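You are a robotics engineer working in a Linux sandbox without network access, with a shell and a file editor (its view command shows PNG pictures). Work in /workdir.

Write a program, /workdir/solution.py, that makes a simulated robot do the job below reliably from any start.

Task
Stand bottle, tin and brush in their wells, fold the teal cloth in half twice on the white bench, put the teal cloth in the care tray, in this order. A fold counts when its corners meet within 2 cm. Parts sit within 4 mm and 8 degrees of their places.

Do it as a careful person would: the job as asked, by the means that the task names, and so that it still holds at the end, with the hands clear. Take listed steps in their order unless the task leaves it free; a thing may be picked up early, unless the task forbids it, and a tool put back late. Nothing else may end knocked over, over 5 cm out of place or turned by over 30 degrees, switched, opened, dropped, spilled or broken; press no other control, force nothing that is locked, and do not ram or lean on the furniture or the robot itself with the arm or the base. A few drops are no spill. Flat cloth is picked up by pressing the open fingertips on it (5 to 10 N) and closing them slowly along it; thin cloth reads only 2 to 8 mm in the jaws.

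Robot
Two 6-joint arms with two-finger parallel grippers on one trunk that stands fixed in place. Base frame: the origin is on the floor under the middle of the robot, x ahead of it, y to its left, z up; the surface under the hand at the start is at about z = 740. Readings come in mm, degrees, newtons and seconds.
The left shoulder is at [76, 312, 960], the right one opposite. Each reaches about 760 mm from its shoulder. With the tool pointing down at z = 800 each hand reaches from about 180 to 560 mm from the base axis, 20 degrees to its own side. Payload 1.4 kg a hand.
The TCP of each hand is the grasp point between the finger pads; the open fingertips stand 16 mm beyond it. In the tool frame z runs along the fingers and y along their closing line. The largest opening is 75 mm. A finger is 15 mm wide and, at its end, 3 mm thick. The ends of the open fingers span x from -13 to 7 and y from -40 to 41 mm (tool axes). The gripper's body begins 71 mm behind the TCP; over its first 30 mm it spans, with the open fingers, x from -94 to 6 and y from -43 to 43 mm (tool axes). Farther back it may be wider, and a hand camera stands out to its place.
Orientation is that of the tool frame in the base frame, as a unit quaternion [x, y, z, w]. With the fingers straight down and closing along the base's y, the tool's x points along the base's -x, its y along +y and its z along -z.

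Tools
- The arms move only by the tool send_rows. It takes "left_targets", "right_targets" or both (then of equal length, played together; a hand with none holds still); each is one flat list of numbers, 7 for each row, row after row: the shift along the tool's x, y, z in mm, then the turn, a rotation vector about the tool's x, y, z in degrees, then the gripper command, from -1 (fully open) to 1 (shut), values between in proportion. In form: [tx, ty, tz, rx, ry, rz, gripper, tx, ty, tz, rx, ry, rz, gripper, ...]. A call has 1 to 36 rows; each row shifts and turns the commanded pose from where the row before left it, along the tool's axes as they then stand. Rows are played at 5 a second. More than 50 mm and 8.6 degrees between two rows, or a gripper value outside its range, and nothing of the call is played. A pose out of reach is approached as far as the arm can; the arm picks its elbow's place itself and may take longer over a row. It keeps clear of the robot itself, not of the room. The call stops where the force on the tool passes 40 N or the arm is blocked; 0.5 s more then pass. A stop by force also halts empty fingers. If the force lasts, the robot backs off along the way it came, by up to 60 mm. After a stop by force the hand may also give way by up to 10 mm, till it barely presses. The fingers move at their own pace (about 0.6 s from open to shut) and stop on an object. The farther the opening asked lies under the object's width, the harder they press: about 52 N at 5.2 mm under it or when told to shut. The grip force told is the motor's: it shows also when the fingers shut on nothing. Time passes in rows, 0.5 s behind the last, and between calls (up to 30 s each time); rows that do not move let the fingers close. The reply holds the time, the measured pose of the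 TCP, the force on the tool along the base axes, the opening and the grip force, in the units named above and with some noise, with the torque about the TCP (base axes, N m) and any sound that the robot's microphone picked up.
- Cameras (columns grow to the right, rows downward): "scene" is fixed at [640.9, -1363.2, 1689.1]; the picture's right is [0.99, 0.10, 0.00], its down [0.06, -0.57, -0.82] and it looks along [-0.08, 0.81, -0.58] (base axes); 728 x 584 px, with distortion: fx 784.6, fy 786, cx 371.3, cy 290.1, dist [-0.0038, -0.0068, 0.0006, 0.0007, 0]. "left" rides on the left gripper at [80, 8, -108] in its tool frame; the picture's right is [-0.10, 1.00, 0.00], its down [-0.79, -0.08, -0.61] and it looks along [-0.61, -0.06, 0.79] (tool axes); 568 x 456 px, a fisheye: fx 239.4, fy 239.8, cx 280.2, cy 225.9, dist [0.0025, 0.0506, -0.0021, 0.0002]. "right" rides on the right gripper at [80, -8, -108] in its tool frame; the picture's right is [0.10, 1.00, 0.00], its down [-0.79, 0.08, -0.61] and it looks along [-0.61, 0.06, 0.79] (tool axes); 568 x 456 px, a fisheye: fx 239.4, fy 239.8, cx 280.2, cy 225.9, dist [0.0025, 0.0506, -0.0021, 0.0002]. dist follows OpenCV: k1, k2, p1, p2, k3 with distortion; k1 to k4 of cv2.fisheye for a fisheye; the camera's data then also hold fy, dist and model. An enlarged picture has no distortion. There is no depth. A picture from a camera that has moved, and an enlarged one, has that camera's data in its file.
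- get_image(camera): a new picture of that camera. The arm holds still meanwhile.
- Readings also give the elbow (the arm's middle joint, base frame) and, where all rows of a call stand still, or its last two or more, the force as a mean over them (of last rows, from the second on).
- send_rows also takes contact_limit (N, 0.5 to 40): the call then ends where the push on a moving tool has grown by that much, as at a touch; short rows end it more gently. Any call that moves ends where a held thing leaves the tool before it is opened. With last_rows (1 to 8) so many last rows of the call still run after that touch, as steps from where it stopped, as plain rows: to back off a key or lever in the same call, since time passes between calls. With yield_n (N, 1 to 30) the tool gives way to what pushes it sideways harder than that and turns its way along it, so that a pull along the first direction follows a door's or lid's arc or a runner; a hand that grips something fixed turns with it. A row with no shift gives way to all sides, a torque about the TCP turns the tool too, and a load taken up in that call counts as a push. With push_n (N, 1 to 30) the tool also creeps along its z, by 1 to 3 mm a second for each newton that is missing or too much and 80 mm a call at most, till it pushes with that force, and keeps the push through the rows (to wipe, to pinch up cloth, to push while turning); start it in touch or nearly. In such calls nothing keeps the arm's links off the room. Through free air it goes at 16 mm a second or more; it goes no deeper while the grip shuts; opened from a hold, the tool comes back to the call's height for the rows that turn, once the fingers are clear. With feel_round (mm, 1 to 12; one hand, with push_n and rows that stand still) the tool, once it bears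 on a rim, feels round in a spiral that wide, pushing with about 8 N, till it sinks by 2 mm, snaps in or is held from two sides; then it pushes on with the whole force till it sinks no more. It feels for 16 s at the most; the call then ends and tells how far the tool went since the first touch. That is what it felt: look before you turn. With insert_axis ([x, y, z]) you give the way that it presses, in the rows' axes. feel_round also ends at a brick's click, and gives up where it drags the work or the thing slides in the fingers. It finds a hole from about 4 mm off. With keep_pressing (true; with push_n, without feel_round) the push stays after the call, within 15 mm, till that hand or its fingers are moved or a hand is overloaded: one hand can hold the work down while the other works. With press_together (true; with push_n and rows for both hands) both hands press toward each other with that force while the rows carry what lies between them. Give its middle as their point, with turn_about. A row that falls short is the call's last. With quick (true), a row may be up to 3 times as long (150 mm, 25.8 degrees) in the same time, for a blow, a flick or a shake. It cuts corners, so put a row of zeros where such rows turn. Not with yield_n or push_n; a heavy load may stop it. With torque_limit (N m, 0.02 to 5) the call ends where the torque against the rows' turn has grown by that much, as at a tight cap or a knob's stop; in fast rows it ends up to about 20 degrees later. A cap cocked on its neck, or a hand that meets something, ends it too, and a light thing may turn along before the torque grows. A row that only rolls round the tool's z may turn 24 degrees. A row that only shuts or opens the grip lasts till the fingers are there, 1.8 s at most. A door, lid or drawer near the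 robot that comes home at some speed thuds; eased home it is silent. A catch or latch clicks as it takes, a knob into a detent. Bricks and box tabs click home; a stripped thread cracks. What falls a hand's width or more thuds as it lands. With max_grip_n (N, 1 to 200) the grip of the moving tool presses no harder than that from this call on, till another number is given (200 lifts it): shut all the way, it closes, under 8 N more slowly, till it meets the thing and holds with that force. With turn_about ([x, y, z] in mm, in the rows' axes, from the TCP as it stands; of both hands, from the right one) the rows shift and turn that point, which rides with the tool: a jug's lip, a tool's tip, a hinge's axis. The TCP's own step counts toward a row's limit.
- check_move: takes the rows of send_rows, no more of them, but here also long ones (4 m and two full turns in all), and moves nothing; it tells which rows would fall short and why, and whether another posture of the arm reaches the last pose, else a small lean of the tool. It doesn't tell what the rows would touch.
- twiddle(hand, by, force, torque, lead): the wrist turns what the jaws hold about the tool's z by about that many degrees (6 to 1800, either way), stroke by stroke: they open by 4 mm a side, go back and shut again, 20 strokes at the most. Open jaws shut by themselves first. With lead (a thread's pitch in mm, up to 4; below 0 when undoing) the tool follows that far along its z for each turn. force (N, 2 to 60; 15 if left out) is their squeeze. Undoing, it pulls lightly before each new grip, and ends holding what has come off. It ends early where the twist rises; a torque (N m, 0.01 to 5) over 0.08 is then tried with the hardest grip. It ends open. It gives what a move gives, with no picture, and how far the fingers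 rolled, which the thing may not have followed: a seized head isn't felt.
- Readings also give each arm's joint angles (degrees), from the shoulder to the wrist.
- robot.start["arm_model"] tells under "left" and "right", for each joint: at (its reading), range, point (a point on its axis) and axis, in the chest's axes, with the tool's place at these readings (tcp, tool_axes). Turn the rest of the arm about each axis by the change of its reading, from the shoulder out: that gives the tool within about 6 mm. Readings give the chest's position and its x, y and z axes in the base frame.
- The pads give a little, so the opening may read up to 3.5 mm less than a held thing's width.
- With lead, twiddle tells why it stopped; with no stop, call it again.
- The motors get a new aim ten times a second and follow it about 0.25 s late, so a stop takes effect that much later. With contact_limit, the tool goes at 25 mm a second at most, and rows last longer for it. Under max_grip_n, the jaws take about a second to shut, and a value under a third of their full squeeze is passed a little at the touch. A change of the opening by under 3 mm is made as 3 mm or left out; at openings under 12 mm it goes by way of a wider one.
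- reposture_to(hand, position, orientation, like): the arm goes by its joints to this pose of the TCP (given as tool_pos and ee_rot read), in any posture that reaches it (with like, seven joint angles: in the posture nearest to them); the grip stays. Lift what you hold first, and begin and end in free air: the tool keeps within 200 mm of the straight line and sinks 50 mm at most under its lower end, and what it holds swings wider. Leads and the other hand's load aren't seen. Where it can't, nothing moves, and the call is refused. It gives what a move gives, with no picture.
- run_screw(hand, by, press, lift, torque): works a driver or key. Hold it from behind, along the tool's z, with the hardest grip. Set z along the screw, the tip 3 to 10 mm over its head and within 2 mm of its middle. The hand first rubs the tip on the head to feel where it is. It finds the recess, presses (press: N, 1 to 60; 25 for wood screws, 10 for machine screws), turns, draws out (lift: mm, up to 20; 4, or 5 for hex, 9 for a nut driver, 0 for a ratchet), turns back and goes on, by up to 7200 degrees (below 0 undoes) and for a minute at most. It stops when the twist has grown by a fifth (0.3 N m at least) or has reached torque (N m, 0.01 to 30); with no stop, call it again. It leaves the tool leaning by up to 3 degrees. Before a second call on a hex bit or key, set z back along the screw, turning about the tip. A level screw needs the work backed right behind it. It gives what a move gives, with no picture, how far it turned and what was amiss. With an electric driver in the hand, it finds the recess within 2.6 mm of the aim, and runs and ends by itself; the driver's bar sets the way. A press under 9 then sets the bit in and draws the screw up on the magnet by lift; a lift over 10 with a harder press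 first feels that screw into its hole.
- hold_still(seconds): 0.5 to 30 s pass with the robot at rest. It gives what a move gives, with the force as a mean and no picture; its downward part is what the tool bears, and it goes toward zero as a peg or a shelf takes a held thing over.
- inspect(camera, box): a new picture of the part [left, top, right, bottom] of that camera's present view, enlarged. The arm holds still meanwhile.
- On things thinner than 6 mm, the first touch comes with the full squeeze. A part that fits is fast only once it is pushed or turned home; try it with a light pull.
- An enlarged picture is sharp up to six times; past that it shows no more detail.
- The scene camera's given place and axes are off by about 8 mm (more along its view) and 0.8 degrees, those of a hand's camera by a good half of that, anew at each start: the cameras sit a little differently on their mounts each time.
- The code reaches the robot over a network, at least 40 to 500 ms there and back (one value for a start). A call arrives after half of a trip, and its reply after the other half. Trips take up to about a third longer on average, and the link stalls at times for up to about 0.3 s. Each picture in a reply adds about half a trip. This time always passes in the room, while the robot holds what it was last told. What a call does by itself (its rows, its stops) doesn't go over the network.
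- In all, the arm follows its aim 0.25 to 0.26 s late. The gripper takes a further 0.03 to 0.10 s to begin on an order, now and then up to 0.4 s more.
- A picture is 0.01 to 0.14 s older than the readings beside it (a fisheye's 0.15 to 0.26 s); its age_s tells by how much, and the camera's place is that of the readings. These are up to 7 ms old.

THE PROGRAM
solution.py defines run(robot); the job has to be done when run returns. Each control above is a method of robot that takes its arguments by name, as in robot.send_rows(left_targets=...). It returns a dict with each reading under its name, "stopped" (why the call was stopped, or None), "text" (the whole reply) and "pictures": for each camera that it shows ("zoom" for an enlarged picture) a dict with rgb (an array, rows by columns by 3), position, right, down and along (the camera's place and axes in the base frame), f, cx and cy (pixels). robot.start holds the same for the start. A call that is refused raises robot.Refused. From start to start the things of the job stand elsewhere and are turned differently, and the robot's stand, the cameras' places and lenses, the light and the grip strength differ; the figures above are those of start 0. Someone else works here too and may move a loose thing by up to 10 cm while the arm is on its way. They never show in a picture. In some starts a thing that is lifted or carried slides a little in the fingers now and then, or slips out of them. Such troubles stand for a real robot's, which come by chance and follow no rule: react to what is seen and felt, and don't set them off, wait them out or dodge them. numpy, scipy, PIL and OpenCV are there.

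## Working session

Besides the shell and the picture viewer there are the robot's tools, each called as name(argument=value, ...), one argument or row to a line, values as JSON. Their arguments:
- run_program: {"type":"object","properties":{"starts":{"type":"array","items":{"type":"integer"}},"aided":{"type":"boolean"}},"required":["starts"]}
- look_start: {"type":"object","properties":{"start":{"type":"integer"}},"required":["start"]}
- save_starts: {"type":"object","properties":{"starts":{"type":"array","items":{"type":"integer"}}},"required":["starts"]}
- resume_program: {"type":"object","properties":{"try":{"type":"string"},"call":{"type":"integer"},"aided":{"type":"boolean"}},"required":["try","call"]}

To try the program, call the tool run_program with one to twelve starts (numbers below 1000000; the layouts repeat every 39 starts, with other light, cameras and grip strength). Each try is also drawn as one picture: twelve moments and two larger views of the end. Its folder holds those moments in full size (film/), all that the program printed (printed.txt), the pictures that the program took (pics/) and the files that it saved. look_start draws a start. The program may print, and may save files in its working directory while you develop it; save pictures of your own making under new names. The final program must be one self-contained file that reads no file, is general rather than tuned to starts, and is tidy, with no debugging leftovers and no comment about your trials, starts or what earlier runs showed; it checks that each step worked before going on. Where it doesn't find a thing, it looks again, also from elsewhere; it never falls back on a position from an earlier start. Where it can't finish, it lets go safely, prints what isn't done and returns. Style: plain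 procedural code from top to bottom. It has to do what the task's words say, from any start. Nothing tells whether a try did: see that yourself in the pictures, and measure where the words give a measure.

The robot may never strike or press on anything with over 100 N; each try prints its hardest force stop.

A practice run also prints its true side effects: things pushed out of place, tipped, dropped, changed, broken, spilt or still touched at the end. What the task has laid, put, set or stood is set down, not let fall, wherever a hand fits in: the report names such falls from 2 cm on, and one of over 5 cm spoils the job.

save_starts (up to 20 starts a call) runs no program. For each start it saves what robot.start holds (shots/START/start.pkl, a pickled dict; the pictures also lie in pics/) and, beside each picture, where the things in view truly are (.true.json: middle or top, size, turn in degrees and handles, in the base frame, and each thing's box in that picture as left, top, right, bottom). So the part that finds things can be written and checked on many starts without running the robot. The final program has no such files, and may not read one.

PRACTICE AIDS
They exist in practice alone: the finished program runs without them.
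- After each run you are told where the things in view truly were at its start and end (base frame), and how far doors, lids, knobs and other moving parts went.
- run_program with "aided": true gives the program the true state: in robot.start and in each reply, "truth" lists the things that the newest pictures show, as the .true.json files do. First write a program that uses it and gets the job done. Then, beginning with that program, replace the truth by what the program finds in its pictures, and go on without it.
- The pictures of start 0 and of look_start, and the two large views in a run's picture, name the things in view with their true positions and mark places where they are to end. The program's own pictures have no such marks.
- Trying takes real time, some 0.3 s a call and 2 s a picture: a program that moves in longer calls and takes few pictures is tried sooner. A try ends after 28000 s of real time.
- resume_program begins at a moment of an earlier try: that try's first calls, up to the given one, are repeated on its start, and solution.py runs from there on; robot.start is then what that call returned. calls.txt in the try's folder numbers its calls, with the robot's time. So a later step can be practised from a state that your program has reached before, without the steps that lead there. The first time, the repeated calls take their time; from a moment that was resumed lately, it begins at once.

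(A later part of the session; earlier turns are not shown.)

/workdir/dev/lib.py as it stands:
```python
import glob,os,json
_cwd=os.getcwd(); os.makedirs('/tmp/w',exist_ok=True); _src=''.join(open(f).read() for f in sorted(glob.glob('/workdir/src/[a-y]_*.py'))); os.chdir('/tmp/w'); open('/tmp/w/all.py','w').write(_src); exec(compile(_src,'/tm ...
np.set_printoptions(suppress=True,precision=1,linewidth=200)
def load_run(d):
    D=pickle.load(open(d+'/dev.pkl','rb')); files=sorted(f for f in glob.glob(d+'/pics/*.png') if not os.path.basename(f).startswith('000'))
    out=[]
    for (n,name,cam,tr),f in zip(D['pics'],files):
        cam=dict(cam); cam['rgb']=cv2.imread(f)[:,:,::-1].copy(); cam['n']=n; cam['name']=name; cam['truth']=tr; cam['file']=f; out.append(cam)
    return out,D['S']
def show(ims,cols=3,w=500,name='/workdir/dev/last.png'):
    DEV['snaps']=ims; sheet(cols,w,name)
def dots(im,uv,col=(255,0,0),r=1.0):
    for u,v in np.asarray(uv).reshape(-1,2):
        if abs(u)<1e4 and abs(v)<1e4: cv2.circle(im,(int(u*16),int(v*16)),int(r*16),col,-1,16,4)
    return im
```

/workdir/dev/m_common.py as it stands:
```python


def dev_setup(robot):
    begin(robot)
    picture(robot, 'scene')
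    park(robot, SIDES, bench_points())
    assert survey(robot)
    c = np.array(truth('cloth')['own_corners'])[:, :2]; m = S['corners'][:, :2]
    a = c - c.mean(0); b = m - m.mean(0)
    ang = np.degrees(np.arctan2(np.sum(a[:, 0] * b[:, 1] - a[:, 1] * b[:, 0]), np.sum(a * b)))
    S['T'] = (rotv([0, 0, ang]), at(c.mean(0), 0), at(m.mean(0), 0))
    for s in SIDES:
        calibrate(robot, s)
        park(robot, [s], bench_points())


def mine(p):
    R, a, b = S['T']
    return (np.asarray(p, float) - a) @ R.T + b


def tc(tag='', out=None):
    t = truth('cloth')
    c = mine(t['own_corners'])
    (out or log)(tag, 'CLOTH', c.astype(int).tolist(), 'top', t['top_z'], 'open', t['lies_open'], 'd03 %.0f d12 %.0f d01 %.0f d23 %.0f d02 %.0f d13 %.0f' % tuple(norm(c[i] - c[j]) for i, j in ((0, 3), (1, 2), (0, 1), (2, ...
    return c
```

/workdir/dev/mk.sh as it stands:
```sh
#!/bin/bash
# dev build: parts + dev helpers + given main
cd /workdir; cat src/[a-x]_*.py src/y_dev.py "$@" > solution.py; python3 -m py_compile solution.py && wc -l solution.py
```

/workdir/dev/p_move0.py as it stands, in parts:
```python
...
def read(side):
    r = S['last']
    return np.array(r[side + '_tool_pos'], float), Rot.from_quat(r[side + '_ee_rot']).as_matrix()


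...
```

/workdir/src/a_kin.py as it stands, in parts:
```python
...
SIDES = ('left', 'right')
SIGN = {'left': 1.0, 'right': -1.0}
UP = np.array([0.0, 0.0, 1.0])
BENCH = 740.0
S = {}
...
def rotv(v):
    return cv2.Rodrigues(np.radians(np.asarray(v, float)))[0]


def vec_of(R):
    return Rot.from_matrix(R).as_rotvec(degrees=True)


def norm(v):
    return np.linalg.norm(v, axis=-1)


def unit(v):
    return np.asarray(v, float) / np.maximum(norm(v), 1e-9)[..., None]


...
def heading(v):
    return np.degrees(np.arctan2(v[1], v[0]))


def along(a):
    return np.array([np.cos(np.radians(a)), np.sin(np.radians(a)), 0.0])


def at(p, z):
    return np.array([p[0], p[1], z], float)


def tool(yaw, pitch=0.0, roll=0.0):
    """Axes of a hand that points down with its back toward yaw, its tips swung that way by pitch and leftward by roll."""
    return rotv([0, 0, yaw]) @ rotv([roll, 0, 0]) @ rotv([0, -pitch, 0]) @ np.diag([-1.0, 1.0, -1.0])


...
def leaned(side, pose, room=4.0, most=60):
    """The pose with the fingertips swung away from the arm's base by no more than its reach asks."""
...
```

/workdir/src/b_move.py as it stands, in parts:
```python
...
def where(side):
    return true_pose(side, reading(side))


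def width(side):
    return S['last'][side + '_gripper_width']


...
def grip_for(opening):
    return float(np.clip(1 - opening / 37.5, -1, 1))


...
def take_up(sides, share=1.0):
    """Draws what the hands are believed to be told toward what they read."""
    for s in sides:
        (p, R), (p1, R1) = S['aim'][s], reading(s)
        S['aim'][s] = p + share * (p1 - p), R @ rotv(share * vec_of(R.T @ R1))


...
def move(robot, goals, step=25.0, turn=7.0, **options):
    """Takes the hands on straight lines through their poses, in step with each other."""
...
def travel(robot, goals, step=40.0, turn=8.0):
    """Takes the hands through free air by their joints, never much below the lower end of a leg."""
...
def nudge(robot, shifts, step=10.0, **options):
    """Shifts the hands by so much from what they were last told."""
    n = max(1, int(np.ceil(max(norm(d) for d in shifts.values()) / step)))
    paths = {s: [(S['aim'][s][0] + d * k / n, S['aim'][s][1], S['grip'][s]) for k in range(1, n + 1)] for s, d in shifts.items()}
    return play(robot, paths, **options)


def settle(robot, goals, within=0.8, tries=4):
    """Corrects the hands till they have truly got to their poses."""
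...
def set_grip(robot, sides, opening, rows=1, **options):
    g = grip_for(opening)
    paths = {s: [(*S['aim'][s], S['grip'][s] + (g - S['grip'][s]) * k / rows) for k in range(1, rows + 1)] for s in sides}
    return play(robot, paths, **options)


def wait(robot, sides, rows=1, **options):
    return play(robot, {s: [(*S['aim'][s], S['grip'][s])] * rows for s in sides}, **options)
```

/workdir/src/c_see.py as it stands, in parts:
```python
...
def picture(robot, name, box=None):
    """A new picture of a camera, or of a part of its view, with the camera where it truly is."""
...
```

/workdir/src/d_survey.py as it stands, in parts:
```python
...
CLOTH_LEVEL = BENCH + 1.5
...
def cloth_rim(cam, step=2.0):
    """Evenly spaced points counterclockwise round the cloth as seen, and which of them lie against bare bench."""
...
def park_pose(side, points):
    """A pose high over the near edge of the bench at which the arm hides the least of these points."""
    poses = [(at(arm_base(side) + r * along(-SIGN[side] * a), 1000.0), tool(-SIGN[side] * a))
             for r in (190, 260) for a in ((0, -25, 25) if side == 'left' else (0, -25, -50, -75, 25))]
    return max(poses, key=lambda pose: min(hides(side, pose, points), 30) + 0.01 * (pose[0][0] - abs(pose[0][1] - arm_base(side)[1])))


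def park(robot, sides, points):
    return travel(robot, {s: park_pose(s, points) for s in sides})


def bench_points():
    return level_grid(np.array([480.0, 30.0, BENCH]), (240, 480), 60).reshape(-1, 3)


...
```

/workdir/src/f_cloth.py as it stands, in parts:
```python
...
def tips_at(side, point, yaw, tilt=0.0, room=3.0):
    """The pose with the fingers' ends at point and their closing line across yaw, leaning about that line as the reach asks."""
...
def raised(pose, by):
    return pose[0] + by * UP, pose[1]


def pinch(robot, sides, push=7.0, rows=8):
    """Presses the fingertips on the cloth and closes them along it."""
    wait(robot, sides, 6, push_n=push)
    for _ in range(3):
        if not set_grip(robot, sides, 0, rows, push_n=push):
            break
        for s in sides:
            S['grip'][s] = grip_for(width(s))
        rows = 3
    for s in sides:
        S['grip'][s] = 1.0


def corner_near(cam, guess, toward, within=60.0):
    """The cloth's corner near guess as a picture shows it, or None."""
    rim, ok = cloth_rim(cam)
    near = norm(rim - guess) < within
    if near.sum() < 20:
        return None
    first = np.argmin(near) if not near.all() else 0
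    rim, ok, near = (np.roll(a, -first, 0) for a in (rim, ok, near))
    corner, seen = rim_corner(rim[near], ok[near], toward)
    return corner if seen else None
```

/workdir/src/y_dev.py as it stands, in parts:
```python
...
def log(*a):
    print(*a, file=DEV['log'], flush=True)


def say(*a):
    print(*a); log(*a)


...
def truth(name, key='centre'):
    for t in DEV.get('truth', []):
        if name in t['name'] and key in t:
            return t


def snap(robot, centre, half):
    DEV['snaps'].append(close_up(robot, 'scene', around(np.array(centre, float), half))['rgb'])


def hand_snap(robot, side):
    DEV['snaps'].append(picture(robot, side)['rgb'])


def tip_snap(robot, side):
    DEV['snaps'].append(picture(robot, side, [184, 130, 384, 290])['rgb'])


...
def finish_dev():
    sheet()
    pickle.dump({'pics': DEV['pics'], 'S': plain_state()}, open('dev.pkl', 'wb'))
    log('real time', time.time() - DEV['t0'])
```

View /workdir/runs/010_start10/sheet.png

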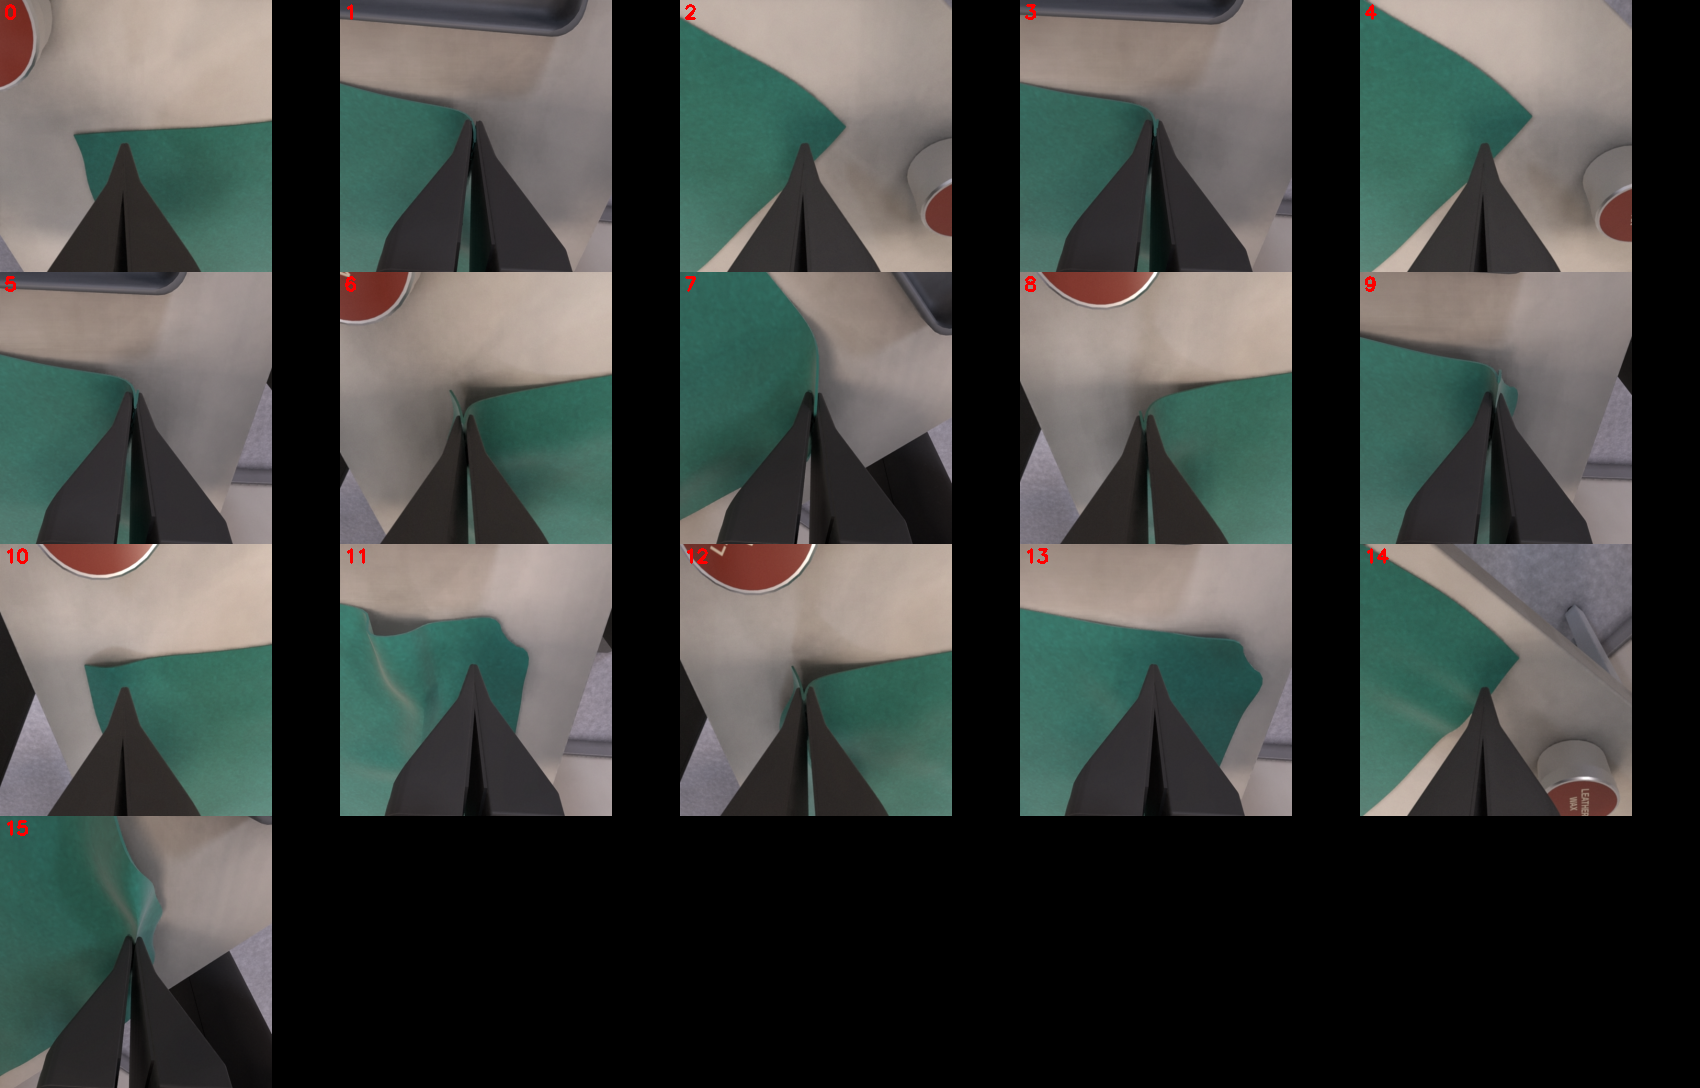

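```bash
cd /workdir; python3 - <<'EOF'
import pickle,glob,collections
import numpy as np
R=[]
for f in glob.glob('runs/010_*/res.pkl'):
    r=pickle.load(open(f,'rb'))
    for i,x in enumerate(r): x['i']=i//2
    R+=r
R=[x for x in R if x['drift'][2]>-12]
for keys in (['out'],['kind','out'],['tilt','out'],['w','out'],['push','out']):
    d=collections.defaultdict(list)
    for x in R: d[tuple(x[k] for k in keys)].append(x['width']>0.5)
    print(keys,{k:f'{sum(v)}/{len(v)}' for k,v in sorted(d.items())})
EOF
grep -n "RES 5 left" -B22 runs/010_start21/log.txt | cut -c1-200 | head -40
```

```text
['out'] {(-6,): '19/33', (-2,): '18/28', (3,): '24/29'}
['kind', 'out'] {('diag', -6): '7/13', ('diag', -2): '7/13', ('diag', 3): '9/10', ('edge', -6): '12/20', ('edge', -2): '11/15', ('edge', 3): '15/19'}
['tilt', 'out'] {(0, -6): '11/17', (0, -2): '11/17', (0, 3): '14/15', (3, -6): '8/16', (3, -2): '7/11', (3, 3): '10/14'}
['w', 'out'] {(30, -6): '4/10', (30, -2): '4/7', (30, 3): '8/9', (40, -6): '9/15', (40, -2): '9/14', (40, 3): '9/11', (50, -6): '6/8', (50, -2): '5/7', (50, 3): '7/9'}
['push', 'out'] {(5, -6): '5/10', (5, -2): '5/8', (5, 3): '12/14', (7, -6): '4/7', (7, -2): '6/9', (7, 3): '6/6', (10, -6): '10/16', (10, -2): '7/11', (10, 3): '6/9'}
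201-  #113 t159.7 r n4 p[ 382.6 -186.5  770.8] d[2.6 0.9 9.4] dR[ 0.2 -0.4  0.3] F[0.3 0.1 4. ] w50.2 g0.0  
202-  #114 t160.5 l n1 p[333.8 104.8 761.6] d[ 0.4 -4.1  3. ] dR[-0.9 -0.2 -0.2] F[ 1.6 -1.1  2.1] w49.9 g0.2  
203-  #114 t160.5 r n1 p[ 383.1 -184.4  767.2] d[ 5.4  4.  14.4] dR[ 1.1 -1.1  0.2] F[0.9 1.  9.9] w50.2 g0.1  
204-  #115 t161.3 l n1 p[333.8 107.2 761.1] d[ 0.1 -3.4  2.6] dR[-1. -0. -0.] F[ 0.5 -0.8  0.3] w49.9 g0.1  
205-  #115 t161.3 r n1 p[ 382.9 -184.2  766.4] d[ 7.9  7.  18.9] dR[ 1.6 -1.6  0.1] F[-5.2 -1.1  9.6] w50.2 g0.1  
206-  #116 t163.0 l n6 p[334.4 106.1 757.4] d[ 0.7 -4.5 -1. ] dR[-1.2 -0.3 -0. ] F[-3.3  1.9  6.6] w49.9 g0.1 {'push_n': np.int64(5)} 
207-  #116 t163.0 r n6 p[ 383.3 -184.9  766.6] d[ 8.3  6.3 19.1] dR[ 1.6 -1.7 -0. ] F[ 0.5 -0.2  7.3] w50.2 g0.2 {'push_n': np.int64(5)} 
208-  #117 t176.4 l n8 p[342.4 105.5 757. ] d[ 8.1 -0.7 -0.3] dR[ 0.7 -1.7  0.1] F[ 2.5 -1.4  6.1] w11.5 g38.0 {'push_n': np.int64(5)} 
209-  #117 t176.4 r n8 p[ 380.3 -187.6  755.7] d[ -3.   -2.8 -11.2] dR[-0.4  1.1  0.1] F[-0.3 -0.7  9. ] w1.6 g55.1 {'push_n': np.int64(5)} 
210-  #118 t178.3 l n4 p[338.8 106.4 775.3] d[ -3.5   0.8 -16.8] dR[-0.4  1.1  0. ] F[ 1.6 -1.9 -0.9] w3.1 g15.0  
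211-  #118 t178.3 r n4 p[ 376.6 -188.5  774.8] d[ -3.4  -0.9 -16.2] dR[-0.2  0.5 -0. ] F[ 2.1  0.2 -0.6] w1.6 g55.0  
212-  #119 picture left zoom
213-  #120 picture right zoom
214-held CLOTH [[339, 116, 765], [377, -195, 749], [693, -156, 741], [620, 178, 741]] top 773.0 open 0.97 d03 289 d12 318 d01 315 d23 344 d02 448 d13 446
215-  #121 t179.5 l n2 p[335.1 105.6 765.1] d[ 0.9 -1.1  3.7] dR[-0.3  0.2 -0.1] F[-0.3  0.   1.8] w3.1 g15.1  
216-  #121 t179.5 r n2 p[ 379.  -187.7  764.8] d[-1.  -0.3  3.2] dR[ 0.1  0.2 -0. ] F[-1.4  0.4  0.1] w1.6 g54.5  
217-  #122 t190.4 l n3 p[333.  106.8 764.7] d[-1.2  0.1  3.2] dR[-0.   0.4 -0. ] F[1.1 1.  0. ] w30.1 g0.0  
218-  #122 t190.4 r n3 p[ 379.5 -188.5  764. ] d[-0.5 -1.1  2.5] dR[-0.3  0.1 -0. ] F[-0.1 -0.4 -0.2] w30.4 g0.1  
219-  #123 t192.2 l n6 p[330.5 109.1 820. ] d[-3.8  2.5 -1.9] dR[ 0.6  1.4 -0.2] F[ 0.1  0.  -3.2] w30.1 g0.1  
220-  #123 t192.2 r n6 p[ 378.7 -189.6  819.4] d[-1.3 -2.1 -2.3] dR[-0.7  0.6 -0. ] F[-0.9  0.1 -1.1] w30.4 g0.2  
221-  #124 picture scene 
222-after CLOTH [[300, 109, 752], [363, -208, 741], [692, -155, 741], [619, 179, 741]] top 752.0 open 1.0 d03 327 d12 334 d01 324 d23 344 d02 474 d13 465
223:RES 5 left {'kind': 'edge', 'out': 3, 'tilt': 0, 'w': 50, 'push': 5, 'yaw': -81, 'width': 3.1, 'grip': 15.0, 'drift': [8.7, -1.7, -4.1], 'z': np.float64(757.0), 'held': [0.0, 10.0, -10.0], 'moved'
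```

```bash
cd /workdir; python3 - <<'EOF'
import re
s=open('src/f_cloth.py').read()
old=s[s.index('def pinch('):s.index('def corner_near')]
new='''def squeeze(side):
    return S['last'][side + '_grasp_force']


def has_cloth(side):
    return width(side) > 0.6 and squeeze(side) > 20


def pinch(robot, poses, opening=40.0):
    """Presses the fingertips on the cloth at these poses, closes them along it and lifts a little. Gives the hands that hold it."""
    sides = list(poses)
    set_grip(robot, sides, opening)
    move(robot, {s: raised(poses[s], 4) for s in sides}, step=15)
    settle(robot, {s: raised(poses[s], 4) for s in sides}, 1.2, 2)
    wait(robot, sides, 6, push_n=7)
    for rows in (5, 2, 1):
        set_grip(robot, sides, 0, rows, push_n=7)
        if all(squeeze(s) > 30 and width(s) < 9 for s in sides):
            break
        for s in sides:
            S['grip'][s] = grip_for(width(s)) if width(s) > 9 else 1.0
    for s in sides:
        S['grip'][s] = 1.0
    nudge(robot, {s: 36 * UP for s in sides}, step=9)
    take_up(sides)
    return [s for s in sides if has_cloth(s)]


'''
s=s.replace(old,new)
open('src/f_cloth.py','w').write(s)
EOF
cat > dev/m3.py <<'EOF'


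def edge_pose(side, point, inward, yaws, w=40.0, out=4.0):
    """point on the edge; inward heading"""
    best = None
    for yaw in yaws:
        pose = tips_at(side, at(point, CLOTH_LEVEL) + along(inward) * (w / 2 - out), yaw)
        if pose is not None:
            return pose
    raise RuntimeError('no pose')


def carry(robot, tracks, axes, step=18):
    goals = {}
    for s, pts in tracks.items():
        R0, R1 = axes[s]
        v = vec_of(R0.T @ R1)
        goals[s] = []
        for k, p in enumerate(pts):
            R = R0 @ rotv(v * min(1, (k + 1) / max(1, len(pts) - 2)))
            R = leaned(s, (p + 16 * UP, R))[1]
            R = leaned(s, (p - 16 * R[:, 2], R))[1]
            goals[s].append((p - 16 * R[:, 2], R))
    return move(robot, goals, step=step)


def run(robot):
    try:
        dev_setup(robot)
        picture(robot, 'scene')
        c = tc('start')
        seed = int(round(truth('cloth')['own_corners'][0][0]))
        kind = 'edge' if seed % 2 else 'diag'
        say('kind', kind)
        tray = S['tray']
        X = max(480, min(tray[0] - 145, c[:2, 0].min()) + 165)
        yc = max(tray[1] + 111 + 172 + 35, c[:, 1].mean())
        for attempt in range(3):
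            base = heading(c[3] + c[2] - c[0] - c[1])
            poses = {}
            for s, k in (('left', 0), ('right', 1)):
                g = SIGN[s]
                if kind == 'edge':
                    poses[s] = edge_pose(s, c[k] + along(base - g * 90) * 10, base, [base - g * 90])
                else:
                    poses[s] = edge_pose(s, c[k], base - g * 35, [base - g * 125])
            travel(robot, {s: ([leaned(s, (at(poses[s][0], 930), poses[s][1]))] if attempt == 0 else []) + [raised(poses[s], 50)] for s in SIDES})
            if len(pinch(robot, poses)) == 2:
                break
            say('missed', width('left'), width('right'))
            set_grip(robot, SIDES, 30); picture(robot, 'scene'); c = tc('miss')
        for s in SIDES: tip_snap(robot, s)
        c1 = tc('held')
        tips = {s: where(s)[0] + 16 * where(s)[1][:, 2] for s in SIDES}
        half = norm(tips['left'] - tips['right']) / 2 - 2
        Rs = {s: where(s)[1] for s in SIDES}
        up = {s: tool(-SIGN[s] * (90 if kind == 'edge' else 100)) for s in SIDES}
        x0 = (tips['left'][0] + tips['right'][0]) / 2
        carry(robot, {s: [np.array([(x0 + X - 265) / 2, (tips[s][1] + yc + SIGN[s] * half) / 2, BENCH + 80]), np.array([X - 265, yc + SIGN[s] * half, BENCH + 120])] for s in SIDES}, {s: (Rs[s], up[s]) for s in SIDES})
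        snap(robot, [X - 130, yc, 780], 260)
        c = tc('dragged'); log('X', X, 'yc', yc)
        u = np.cross(unit(c[3] - c[2]), UP); u[2] = 0; base = heading(u)
        mid = (c[2] + c[3]) / 2
        end = {s: tool(base - SIGN[s] * (90 if kind == 'edge' else 55)) for s in SIDES}
        tracks = {s: [at(mid + u * a + along(base + 90) * SIGN[s] * half, BENCH + h) for a, h in ((-183, 150), (-103, 112), (-43, 54), (-18, 16), (-14, 7))] for s in SIDES}
        carry(robot, tracks, {s: (up[s], end[s]) for s in SIDES})
        for s in SIDES: tip_snap(robot, s)
        tc('down')
        at_release = {s: where(s)[0] + 16 * where(s)[1][:, 2] for s in SIDES}
        set_grip(robot, SIDES, 24)
        for s in SIDES: tip_snap(robot, s)
        tc('opened')
        nudge(robot, {s: u * 25 + 3 * UP for s in SIDES}, step=6)
        nudge(robot, {s: 60 * UP - 25 * u for s in SIDES}, step=12)
        for s in SIDES: tip_snap(robot, s)
        travel(robot, {'left': park_pose('left', bench_points())})
        travel(robot, {'right': leaned('right', (np.array([X - 86, yc - 250, 880]), tool(0)))})
        snap(robot, [X - 86, yc, 740], 200)
        c = tc('fold1', say); log('rel', c[0] - at_release['left'], c[1] - at_release['right'])
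        # fold 2
        s = 'right'
        for attempt in range(3):
            far = (c[1] + c[2]) / 2
            v = unit(c[3] + c[0] - c[1] - c[2]); v[2] = 0; base = heading(v)
            edge = min(c[1], c[2], key=lambda p: -p @ v)
            p = far + along(base + 90) * 86; p = p + v * ((min(c[1] @ v, c[2] @ v)) - p @ v)
            rim, ok = cloth_rim(picture(robot, 'scene'))
            k = np.argmin(norm(rim - p)); log('edge', p, rim[k]); p = rim[k]
            pose = edge_pose(s, p, base, [base - 90], w=46)
            travel(robot, {s: raised(pose, 50)})
            if pinch(robot, {s: pose}, 46): break
            say('missed 2'); set_grip(robot, [s], 30); picture(robot, 'scene'); c = tc('miss')
        tip_snap(robot, s); log('width', width(s))
        Y = max(tray[1] + 111 + 205, min(150, c[3][1]))
        tip = where(s)[0]
        R = tool(base - 90)
        carry(robot, {s: [np.array([tip[0], (tip[1] + Y - 265) / 2, BENCH + 80]), np.array([tip[0], Y - 265, BENCH + 120])]}, {s: (where(s)[1], R)})
        snap(robot, [X - 86, Y - 130, 780], 200)
        c = tc('dragged2')
        mid = (c[0] + c[3]) / 2 + along(base + 90) * 86
        carry(robot, {s: [at(mid + v * a, BENCH + h) for a, h in ((-183, 150), (-103, 112))]}, {s: (R, R)})
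        snap(robot, [X - 86, Y - 100, 780], 160)
        carry(robot, {s: [at(mid + v * a, BENCH + h) for a, h in ((-43, 54), (-18, 18), (-14, 10))]}, {s: (R, R)})
        snap(robot, [X - 86, Y - 86, 760], 130)
        tc('down2')
        set_grip(robot, [s], 24)
        nudge(robot, {s: v * 25 + 3 * UP}, step=6)
        nudge(robot, {s: 70 * UP - 25 * v}, step=12)
        travel(robot, {s: leaned('right', (np.array([X - 86, Y - 160, 880]), tool(60)))})
        hand_snap(robot, s)
        park(robot, [s], bench_points())
        snap(robot, [X - 86, Y - 86, 740], 120)
        c = tc('fold2', say)
    finally:
        finish_dev()
EOF
dev/mk.sh dev/m_common.py dev/m3.py
```

```text
1072 solution.py
```

run_program(
  starts=[21,10,23,0],
  aided=true,
)

```text
start 21: the program ran to its end; ended at 119 s after 88 calls; force stops 0; side effects: none; picture: runs/011_start21/film.png
truly, at the start (base frame, mm): polish bottle middle [577.0, 257.0, 797.0], turned 112.0 degrees; wax tin middle [477.0, 225.0, 756.0], turned 60.0 degrees; upholstery brush middle [390.0, 304.0, 758.0], turned 172.0 degrees; teal cloth middle [516.0, -1.0, 741.0], its own corners [[321.0, 155.0, 741.0], [362.0, -186.0, 741.0], [702.0, -151.0, 741.0], [661.0, 190.0, 741.0]], 100% lying open; white bench top [645.0, -15.0, 740.0], turned -90.0 degrees; care tray top [461.0, -325.0, 744.0], turned -90.0 degrees; care tray middle [495.0, -325.0, 752.0], turned -90.0 degrees
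truly, at the end (base frame, mm): polish bottle middle [577.0, 257.0, 797.0], turned 112.0 degrees; wax tin middle [477.0, 225.0, 756.0], turned 60.0 degrees; upholstery brush middle [390.0, 304.0, 758.0], turned 172.0 degrees; teal cloth middle [411.0, 74.0, 746.0], its own corners [[501.0, 143.0, 741.0], [498.0, 167.0, 741.0], [486.0, 160.0, 754.0], [474.0, 145.0, 741.0]], 29% lying open; white bench top [645.0, -15.0, 740.0], turned -90.0 degrees; care tray top [461.0, -325.0, 744.0], turned -90.0 degrees; care tray middle [495.0, -325.0, 752.0], turned -90.0 degrees
kind edge
fold1 CLOTH [[490, 159, 750], [478, -175, 757], [469, -180, 741], [466, 162, 741]] top 759.0 open 0.53 d03 26 d12 19 d01 335 d23 343 d02 341 d13 339
fold2 CLOTH [[490, 140, 741], [487, 164, 741], [475, 157, 754], [463, 142, 741]] top 778.0 open 0.29 d03 27 d12 19 d01 24 d23 23 d02 26 d13 33

start 10: the program ran to its end; ended at 114 s after 86 calls; force stops 0; side effects: none; picture: runs/011_start10/film.png
truly, at the start (base frame, mm): polish bottle middle [465.0, 337.0, 797.0], turned 134.0 degrees; wax tin middle [303.0, 282.0, 756.0], turned 48.0 degrees; upholstery brush middle [343.0, 429.0, 758.0], turned 73.0 degrees; teal cloth middle [490.0, 41.0, 741.0], its own corners [[318.0, 223.0, 741.0], [312.0, -121.0, 741.0], [654.0, -133.0, 741.0], [659.0, 210.0, 741.0]], 100% lying open; white bench top [595.0, 35.0, 740.0], turned -90.0 degrees; care tray top [411.0, -275.0, 744.0], turned -90.0 degrees; care tray middle [445.0, -275.0, 752.0], turned -90.0 degrees
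truly, at the end (base frame, mm): polish bottle middle [465.0, 337.0, 797.0], turned 134.0 degrees; wax tin middle [303.0, 282.0, 756.0], turned 48.0 degrees; upholstery brush middle [343.0, 429.0, 758.0], turned 73.0 degrees; teal cloth middle [390.0, 85.0, 745.0], its own corners [[480.0, 146.0, 741.0], [464.0, 154.0, 741.0], [476.0, 167.0, 748.0], [459.0, 150.0, 741.0]], 28% lying open; white bench top [595.0, 35.0, 740.0], turned -90.0 degrees; care tray top [411.0, -275.0, 744.0], turned -90.0 degrees; care tray middle [445.0, -275.0, 752.0], turned -90.0 degrees
kind diag
fold1 CLOTH [[481, 177, 749], [453, -136, 752], [461, -162, 741], [460, 180, 741]] top 758.0 open 0.53 d03 23 d12 29 d01 315 d23 343 d02 341 d13 317
fold2 CLOTH [[481, 137, 741], [465, 145, 741], [477, 158, 748], [460, 141, 741]] top 764.0 open 0.28 d03 21 d12 19 d01 18 d23 25 d02 22 d13 6

start 23: the program ran to its end; ended at 144 s after 98 calls; force stops 0; side effects: none; picture: runs/011_start23/film.png
truly, at the start (base frame, mm): polish bottle middle [605.0, 286.0, 797.0], turned -81.0 degrees; wax tin middle [478.0, 248.0, 756.0], turned 78.0 degrees; upholstery brush middle [364.0, 285.0, 758.0], turned -42.0 degrees; teal cloth middle [464.0, -17.0, 741.0], its own corners [[286.0, 159.0, 741.0], [291.0, -184.0, 741.0], [633.0, -186.0, 741.0], [628.0, 157.0, 741.0]], 100% lying open; white bench top [545.0, -15.0, 740.0], turned -90.0 degrees; care tray top [361.0, -325.0, 744.0], turned -90.0 degrees; care tray middle [395.0, -325.0, 752.0], turned -90.0 degrees
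truly, at the end (base frame, mm): polish bottle middle [605.0, 286.0, 797.0], turned -81.0 degrees; wax tin middle [478.0, 248.0, 756.0], turned 78.0 degrees; upholstery brush middle [364.0, 285.0, 758.0], turned -42.0 degrees; teal cloth middle [413.0, 43.0, 746.0], its own corners [[500.0, 98.0, 741.0], [492.0, 124.0, 741.0], [505.0, 116.0, 747.0], [477.0, 109.0, 741.0]], 29% lying open; white bench top [545.0, -15.0, 740.0], turned -90.0 degrees; care tray top [361.0, -325.0, 744.0], turned -90.0 degrees; care tray middle [395.0, -325.0, 752.0], turned -90.0 degrees
kind diag
fold1 CLOTH [[483, 132, 750], [468, -186, 753], [480, -205, 741], [464, 137, 741]] top 756.0 open 0.52 d03 22 d12 25 d01 320 d23 343 d02 338 d13 324
missed 2
fold2 CLOTH [[487, 96, 741], [478, 122, 741], [492, 115, 747], [464, 107, 741]] top 771.0 open 0.29 d03 25 d12 16 d01 27 d23 29 d02 20 d13 21

start 0: the program ran to its end; ended at 127 s after 87 calls; force stops 0; side effects: none; picture: runs/011_start0/film.png
truly, at the start (base frame, mm): polish bottle middle [370.0, 341.0, 797.0], turned 27.0 degrees; wax tin middle [521.0, 271.0, 756.0], turned -97.0 degrees; upholstery brush middle [617.0, 298.0, 758.0], turned 25.0 degrees; teal cloth middle [520.0, -2.0, 741.0], its own corners [[345.0, 176.0, 741.0], [345.0, -167.0, 741.0], [687.0, -173.0, 741.0], [686.0, 170.0, 741.0]], 100% lying open; white bench top [645.0, -15.0, 740.0], turned -90.0 degrees; care tray top [461.0, -325.0, 744.0], turned -90.0 degrees; care tray middle [495.0, -325.0, 752.0], turned -90.0 degrees
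truly, at the end (base frame, mm): polish bottle middle [370.0, 341.0, 797.0], turned 27.0 degrees; wax tin middle [521.0, 271.0, 756.0], turned -97.0 degrees; upholstery brush middle [617.0, 298.0, 758.0], turned 25.0 degrees; teal cloth middle [424.0, 88.0, 745.0], its own corners [[512.0, 158.0, 741.0], [510.0, 182.0, 741.0], [498.0, 174.0, 752.0], [489.0, 158.0, 741.0]], 28% lying open; white bench top [645.0, -15.0, 740.0], turned -90.0 degrees; care tray top [461.0, -325.0, 744.0], turned -90.0 degrees; care tray middle [495.0, -325.0, 752.0], turned -90.0 degrees
kind edge
fold1 CLOTH [[505, 151, 755], [503, -183, 755], [492, -190, 741], [487, 153, 741]] top 759.0 open 0.53 d03 23 d12 19 d01 335 d23 344 d02 343 d13 338
fold2 CLOTH [[509, 144, 741], [507, 168, 741], [495, 160, 752], [486, 144, 741]] top 776.0 open 0.28 d03 23 d12 18 d01 24 d23 21 d02 24 d13 32
```

View /workdir/runs/011_start0/sheet.png

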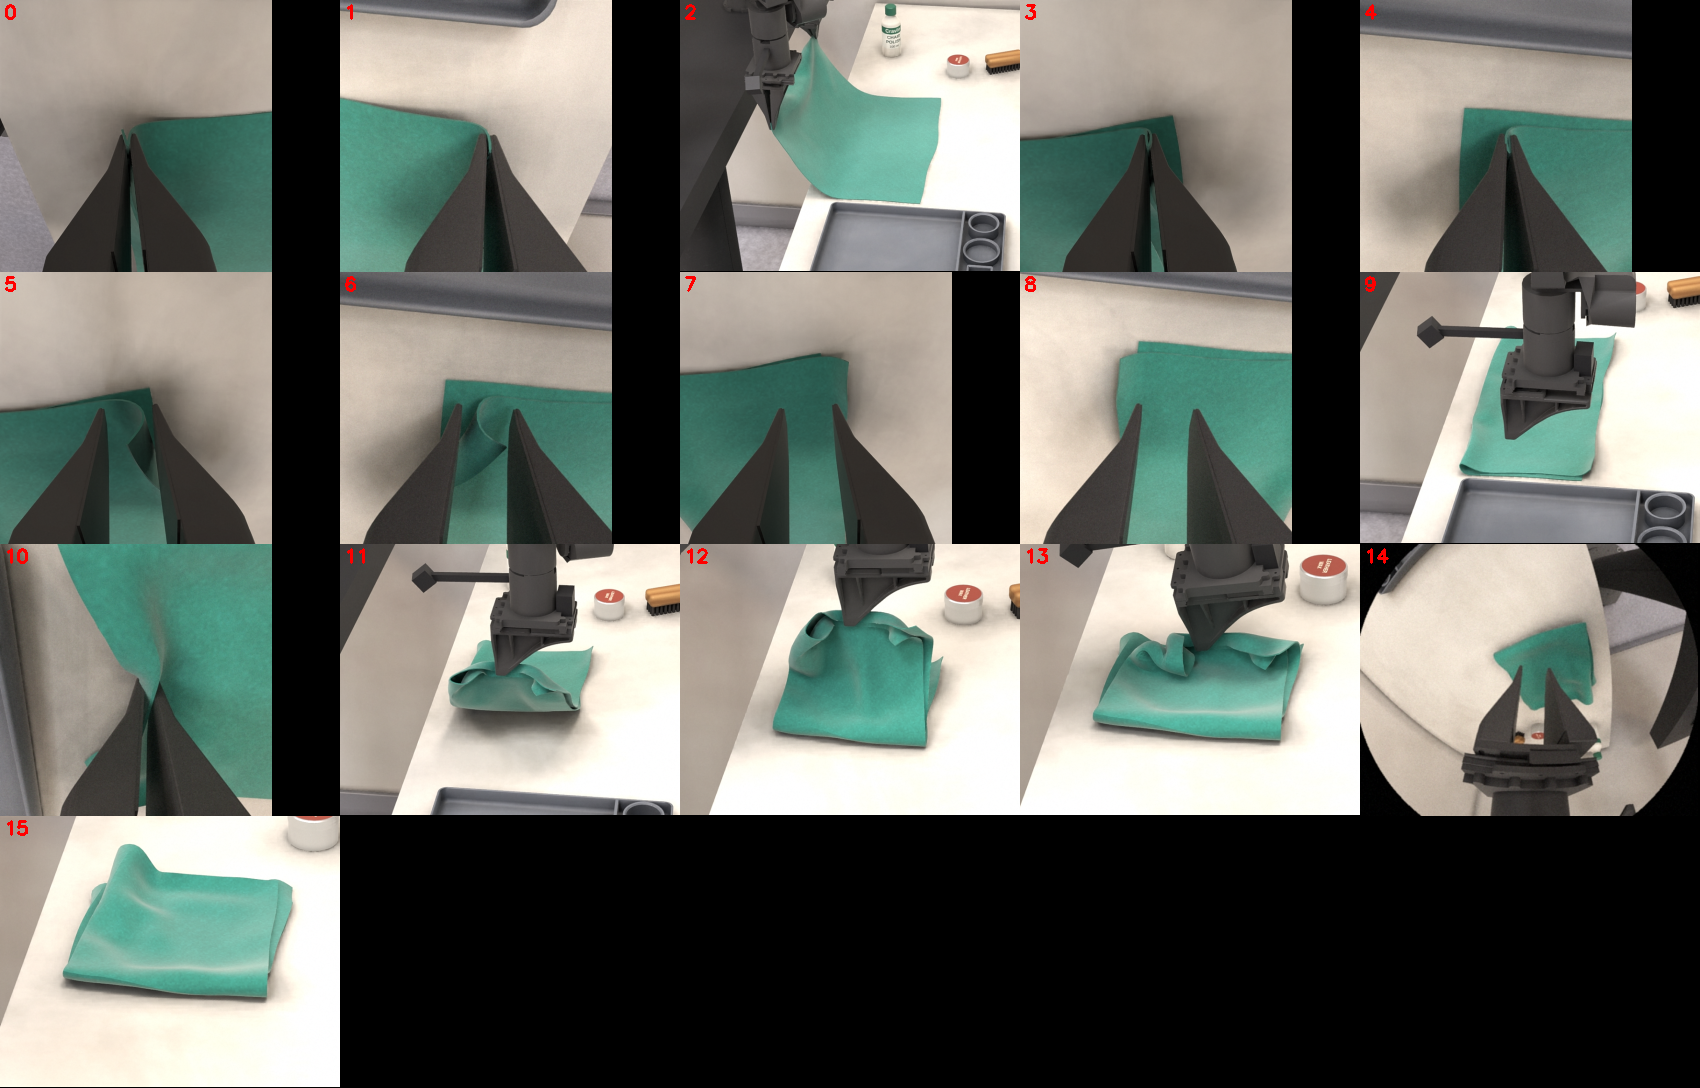

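```bash
cd /workdir; for s in 0 10; do grep -E "CLOTH|^rel|^X|real" runs/011_start$s/log.txt | cut -c1-150; done
```

```text
start CLOTH [[342, 162, 741], [342, -180, 741], [684, -186, 741], [683, 156, 741]] top 742.0 open 1.0 d03 341 d12 342 d01 343 d23 343 d02 489 d13 479
held CLOTH [[362, 162, 756], [363, -178, 757], [669, -186, 741], [667, 157, 741]] top 772.0 open 0.97 d03 305 d12 307 d01 341 d23 344 d02 465 d13 453
dragged CLOTH [[245, 159, 863], [243, -175, 864], [490, -190, 741], [492, 153, 741]] top 879.0 open 0.81 d03 276 d12 276 d01 335 d23 344 d02 444 d13 4
X 507.3859873152751 yc -11.635325079423382
down CLOTH [[474, 152, 750], [471, -183, 750], [492, -190, 741], [487, 153, 741]] top 765.0 open 0.5 d03 16 d12 24 d01 336 d23 344 d02 344 d13 337
opened CLOTH [[475, 146, 777], [461, -169, 762], [492, -190, 741], [487, 153, 741]] top 777.0 open 0.51 d03 39 d12 43 d01 317 d23 344 d02 339 d13 325
fold1 CLOTH [[505, 151, 755], [503, -183, 755], [492, -190, 741], [487, 153, 741]] top 759.0 open 0.53 d03 23 d12 19 d01 335 d23 344 d02 343 d13 338
rel [30.6  8.4  5.4] [31.3 -5.5  4.8]
dragged2 CLOTH [[504, 137, 754], [485, -155, 868], [460, -151, 856], [486, 138, 741]] top 881.0 open 0.42 d03 22 d12 28 d01 315 d23 313 d02 310 d13 32
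down2 CLOTH [[509, 142, 751], [491, 78, 778], [478, 86, 755], [488, 144, 741]] top 779.0 open 0.24 d03 23 d12 28 d01 72 d23 60 d02 64 d13 76
fold2 CLOTH [[509, 144, 741], [507, 168, 741], [495, 160, 752], [486, 144, 741]] top 776.0 open 0.28 d03 23 d12 18 d01 24 d23 21 d02 24 d13 32
real time 320.959903717041
start CLOTH [[319, 213, 741], [313, -130, 741], [655, -141, 741], [660, 201, 741]] top 742.0 open 1.0 d03 341 d12 342 d01 344 d23 343 d02 490 d13 480
held CLOTH [[342, 203, 775], [332, -115, 759], [647, -134, 741], [642, 209, 741]] top 775.0 open 1.0 d03 302 d12 316 d01 320 d23 344 d02 457 d13 449
dragged CLOTH [[215, 197, 876], [212, -117, 862], [459, -159, 741], [473, 184, 741]] top 877.0 open 0.83 d03 292 d12 277 d01 315 d23 344 d02 453 d13 4
X 480 yc 36.15885869384539
down CLOTH [[448, 176, 760], [441, -139, 748], [461, -162, 741], [461, 175, 741]] top 761.0 open 0.52 d03 23 d12 31 d01 316 d23 338 d02 340 d13 316
opened CLOTH [[465, 172, 769], [447, -132, 753], [461, -162, 741], [460, 179, 741]] top 769.0 open 0.52 d03 29 d12 35 d01 306 d23 342 d02 336 d13 313
fold1 CLOTH [[481, 177, 749], [453, -136, 752], [461, -162, 741], [460, 180, 741]] top 758.0 open 0.53 d03 23 d12 29 d01 315 d23 343 d02 341 d13 317
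rel [29.1  4.4  0.4] [13.8  7.6  3.8]
dragged2 CLOTH [[481, 136, 746], [439, -138, 858], [426, -158, 846], [461, 140, 741]] top 878.0 open 0.42 d03 21 d12 27 d01 300 d23 319 d02 316 d13 30
down2 CLOTH [[481, 137, 745], [458, 108, 774], [459, 88, 748], [460, 141, 741]] top 781.0 open 0.23 d03 22 d12 33 d01 47 d23 53 d02 54 d13 47
fold2 CLOTH [[481, 137, 741], [465, 145, 741], [477, 158, 748], [460, 141, 741]] top 764.0 open 0.28 d03 21 d12 19 d01 18 d23 25 d02 22 d13 6
real time 281.02828907966614
```

```bash
cd /workdir; python3 - <<'EOF'
exec(open('/workdir/dev/lib.py').read())
ims=[]
for s in (21,10,23):
    cams,_=load_run(f'runs/011_start{s}')
    z=[c for c in cams if 'model' not in c and 'side' not in c]
    ims+=[c['rgb'] for c in (z[-5],z[-2],z[-1])]
show(ims,3,520)
EOF
```

```text
(no output)
```

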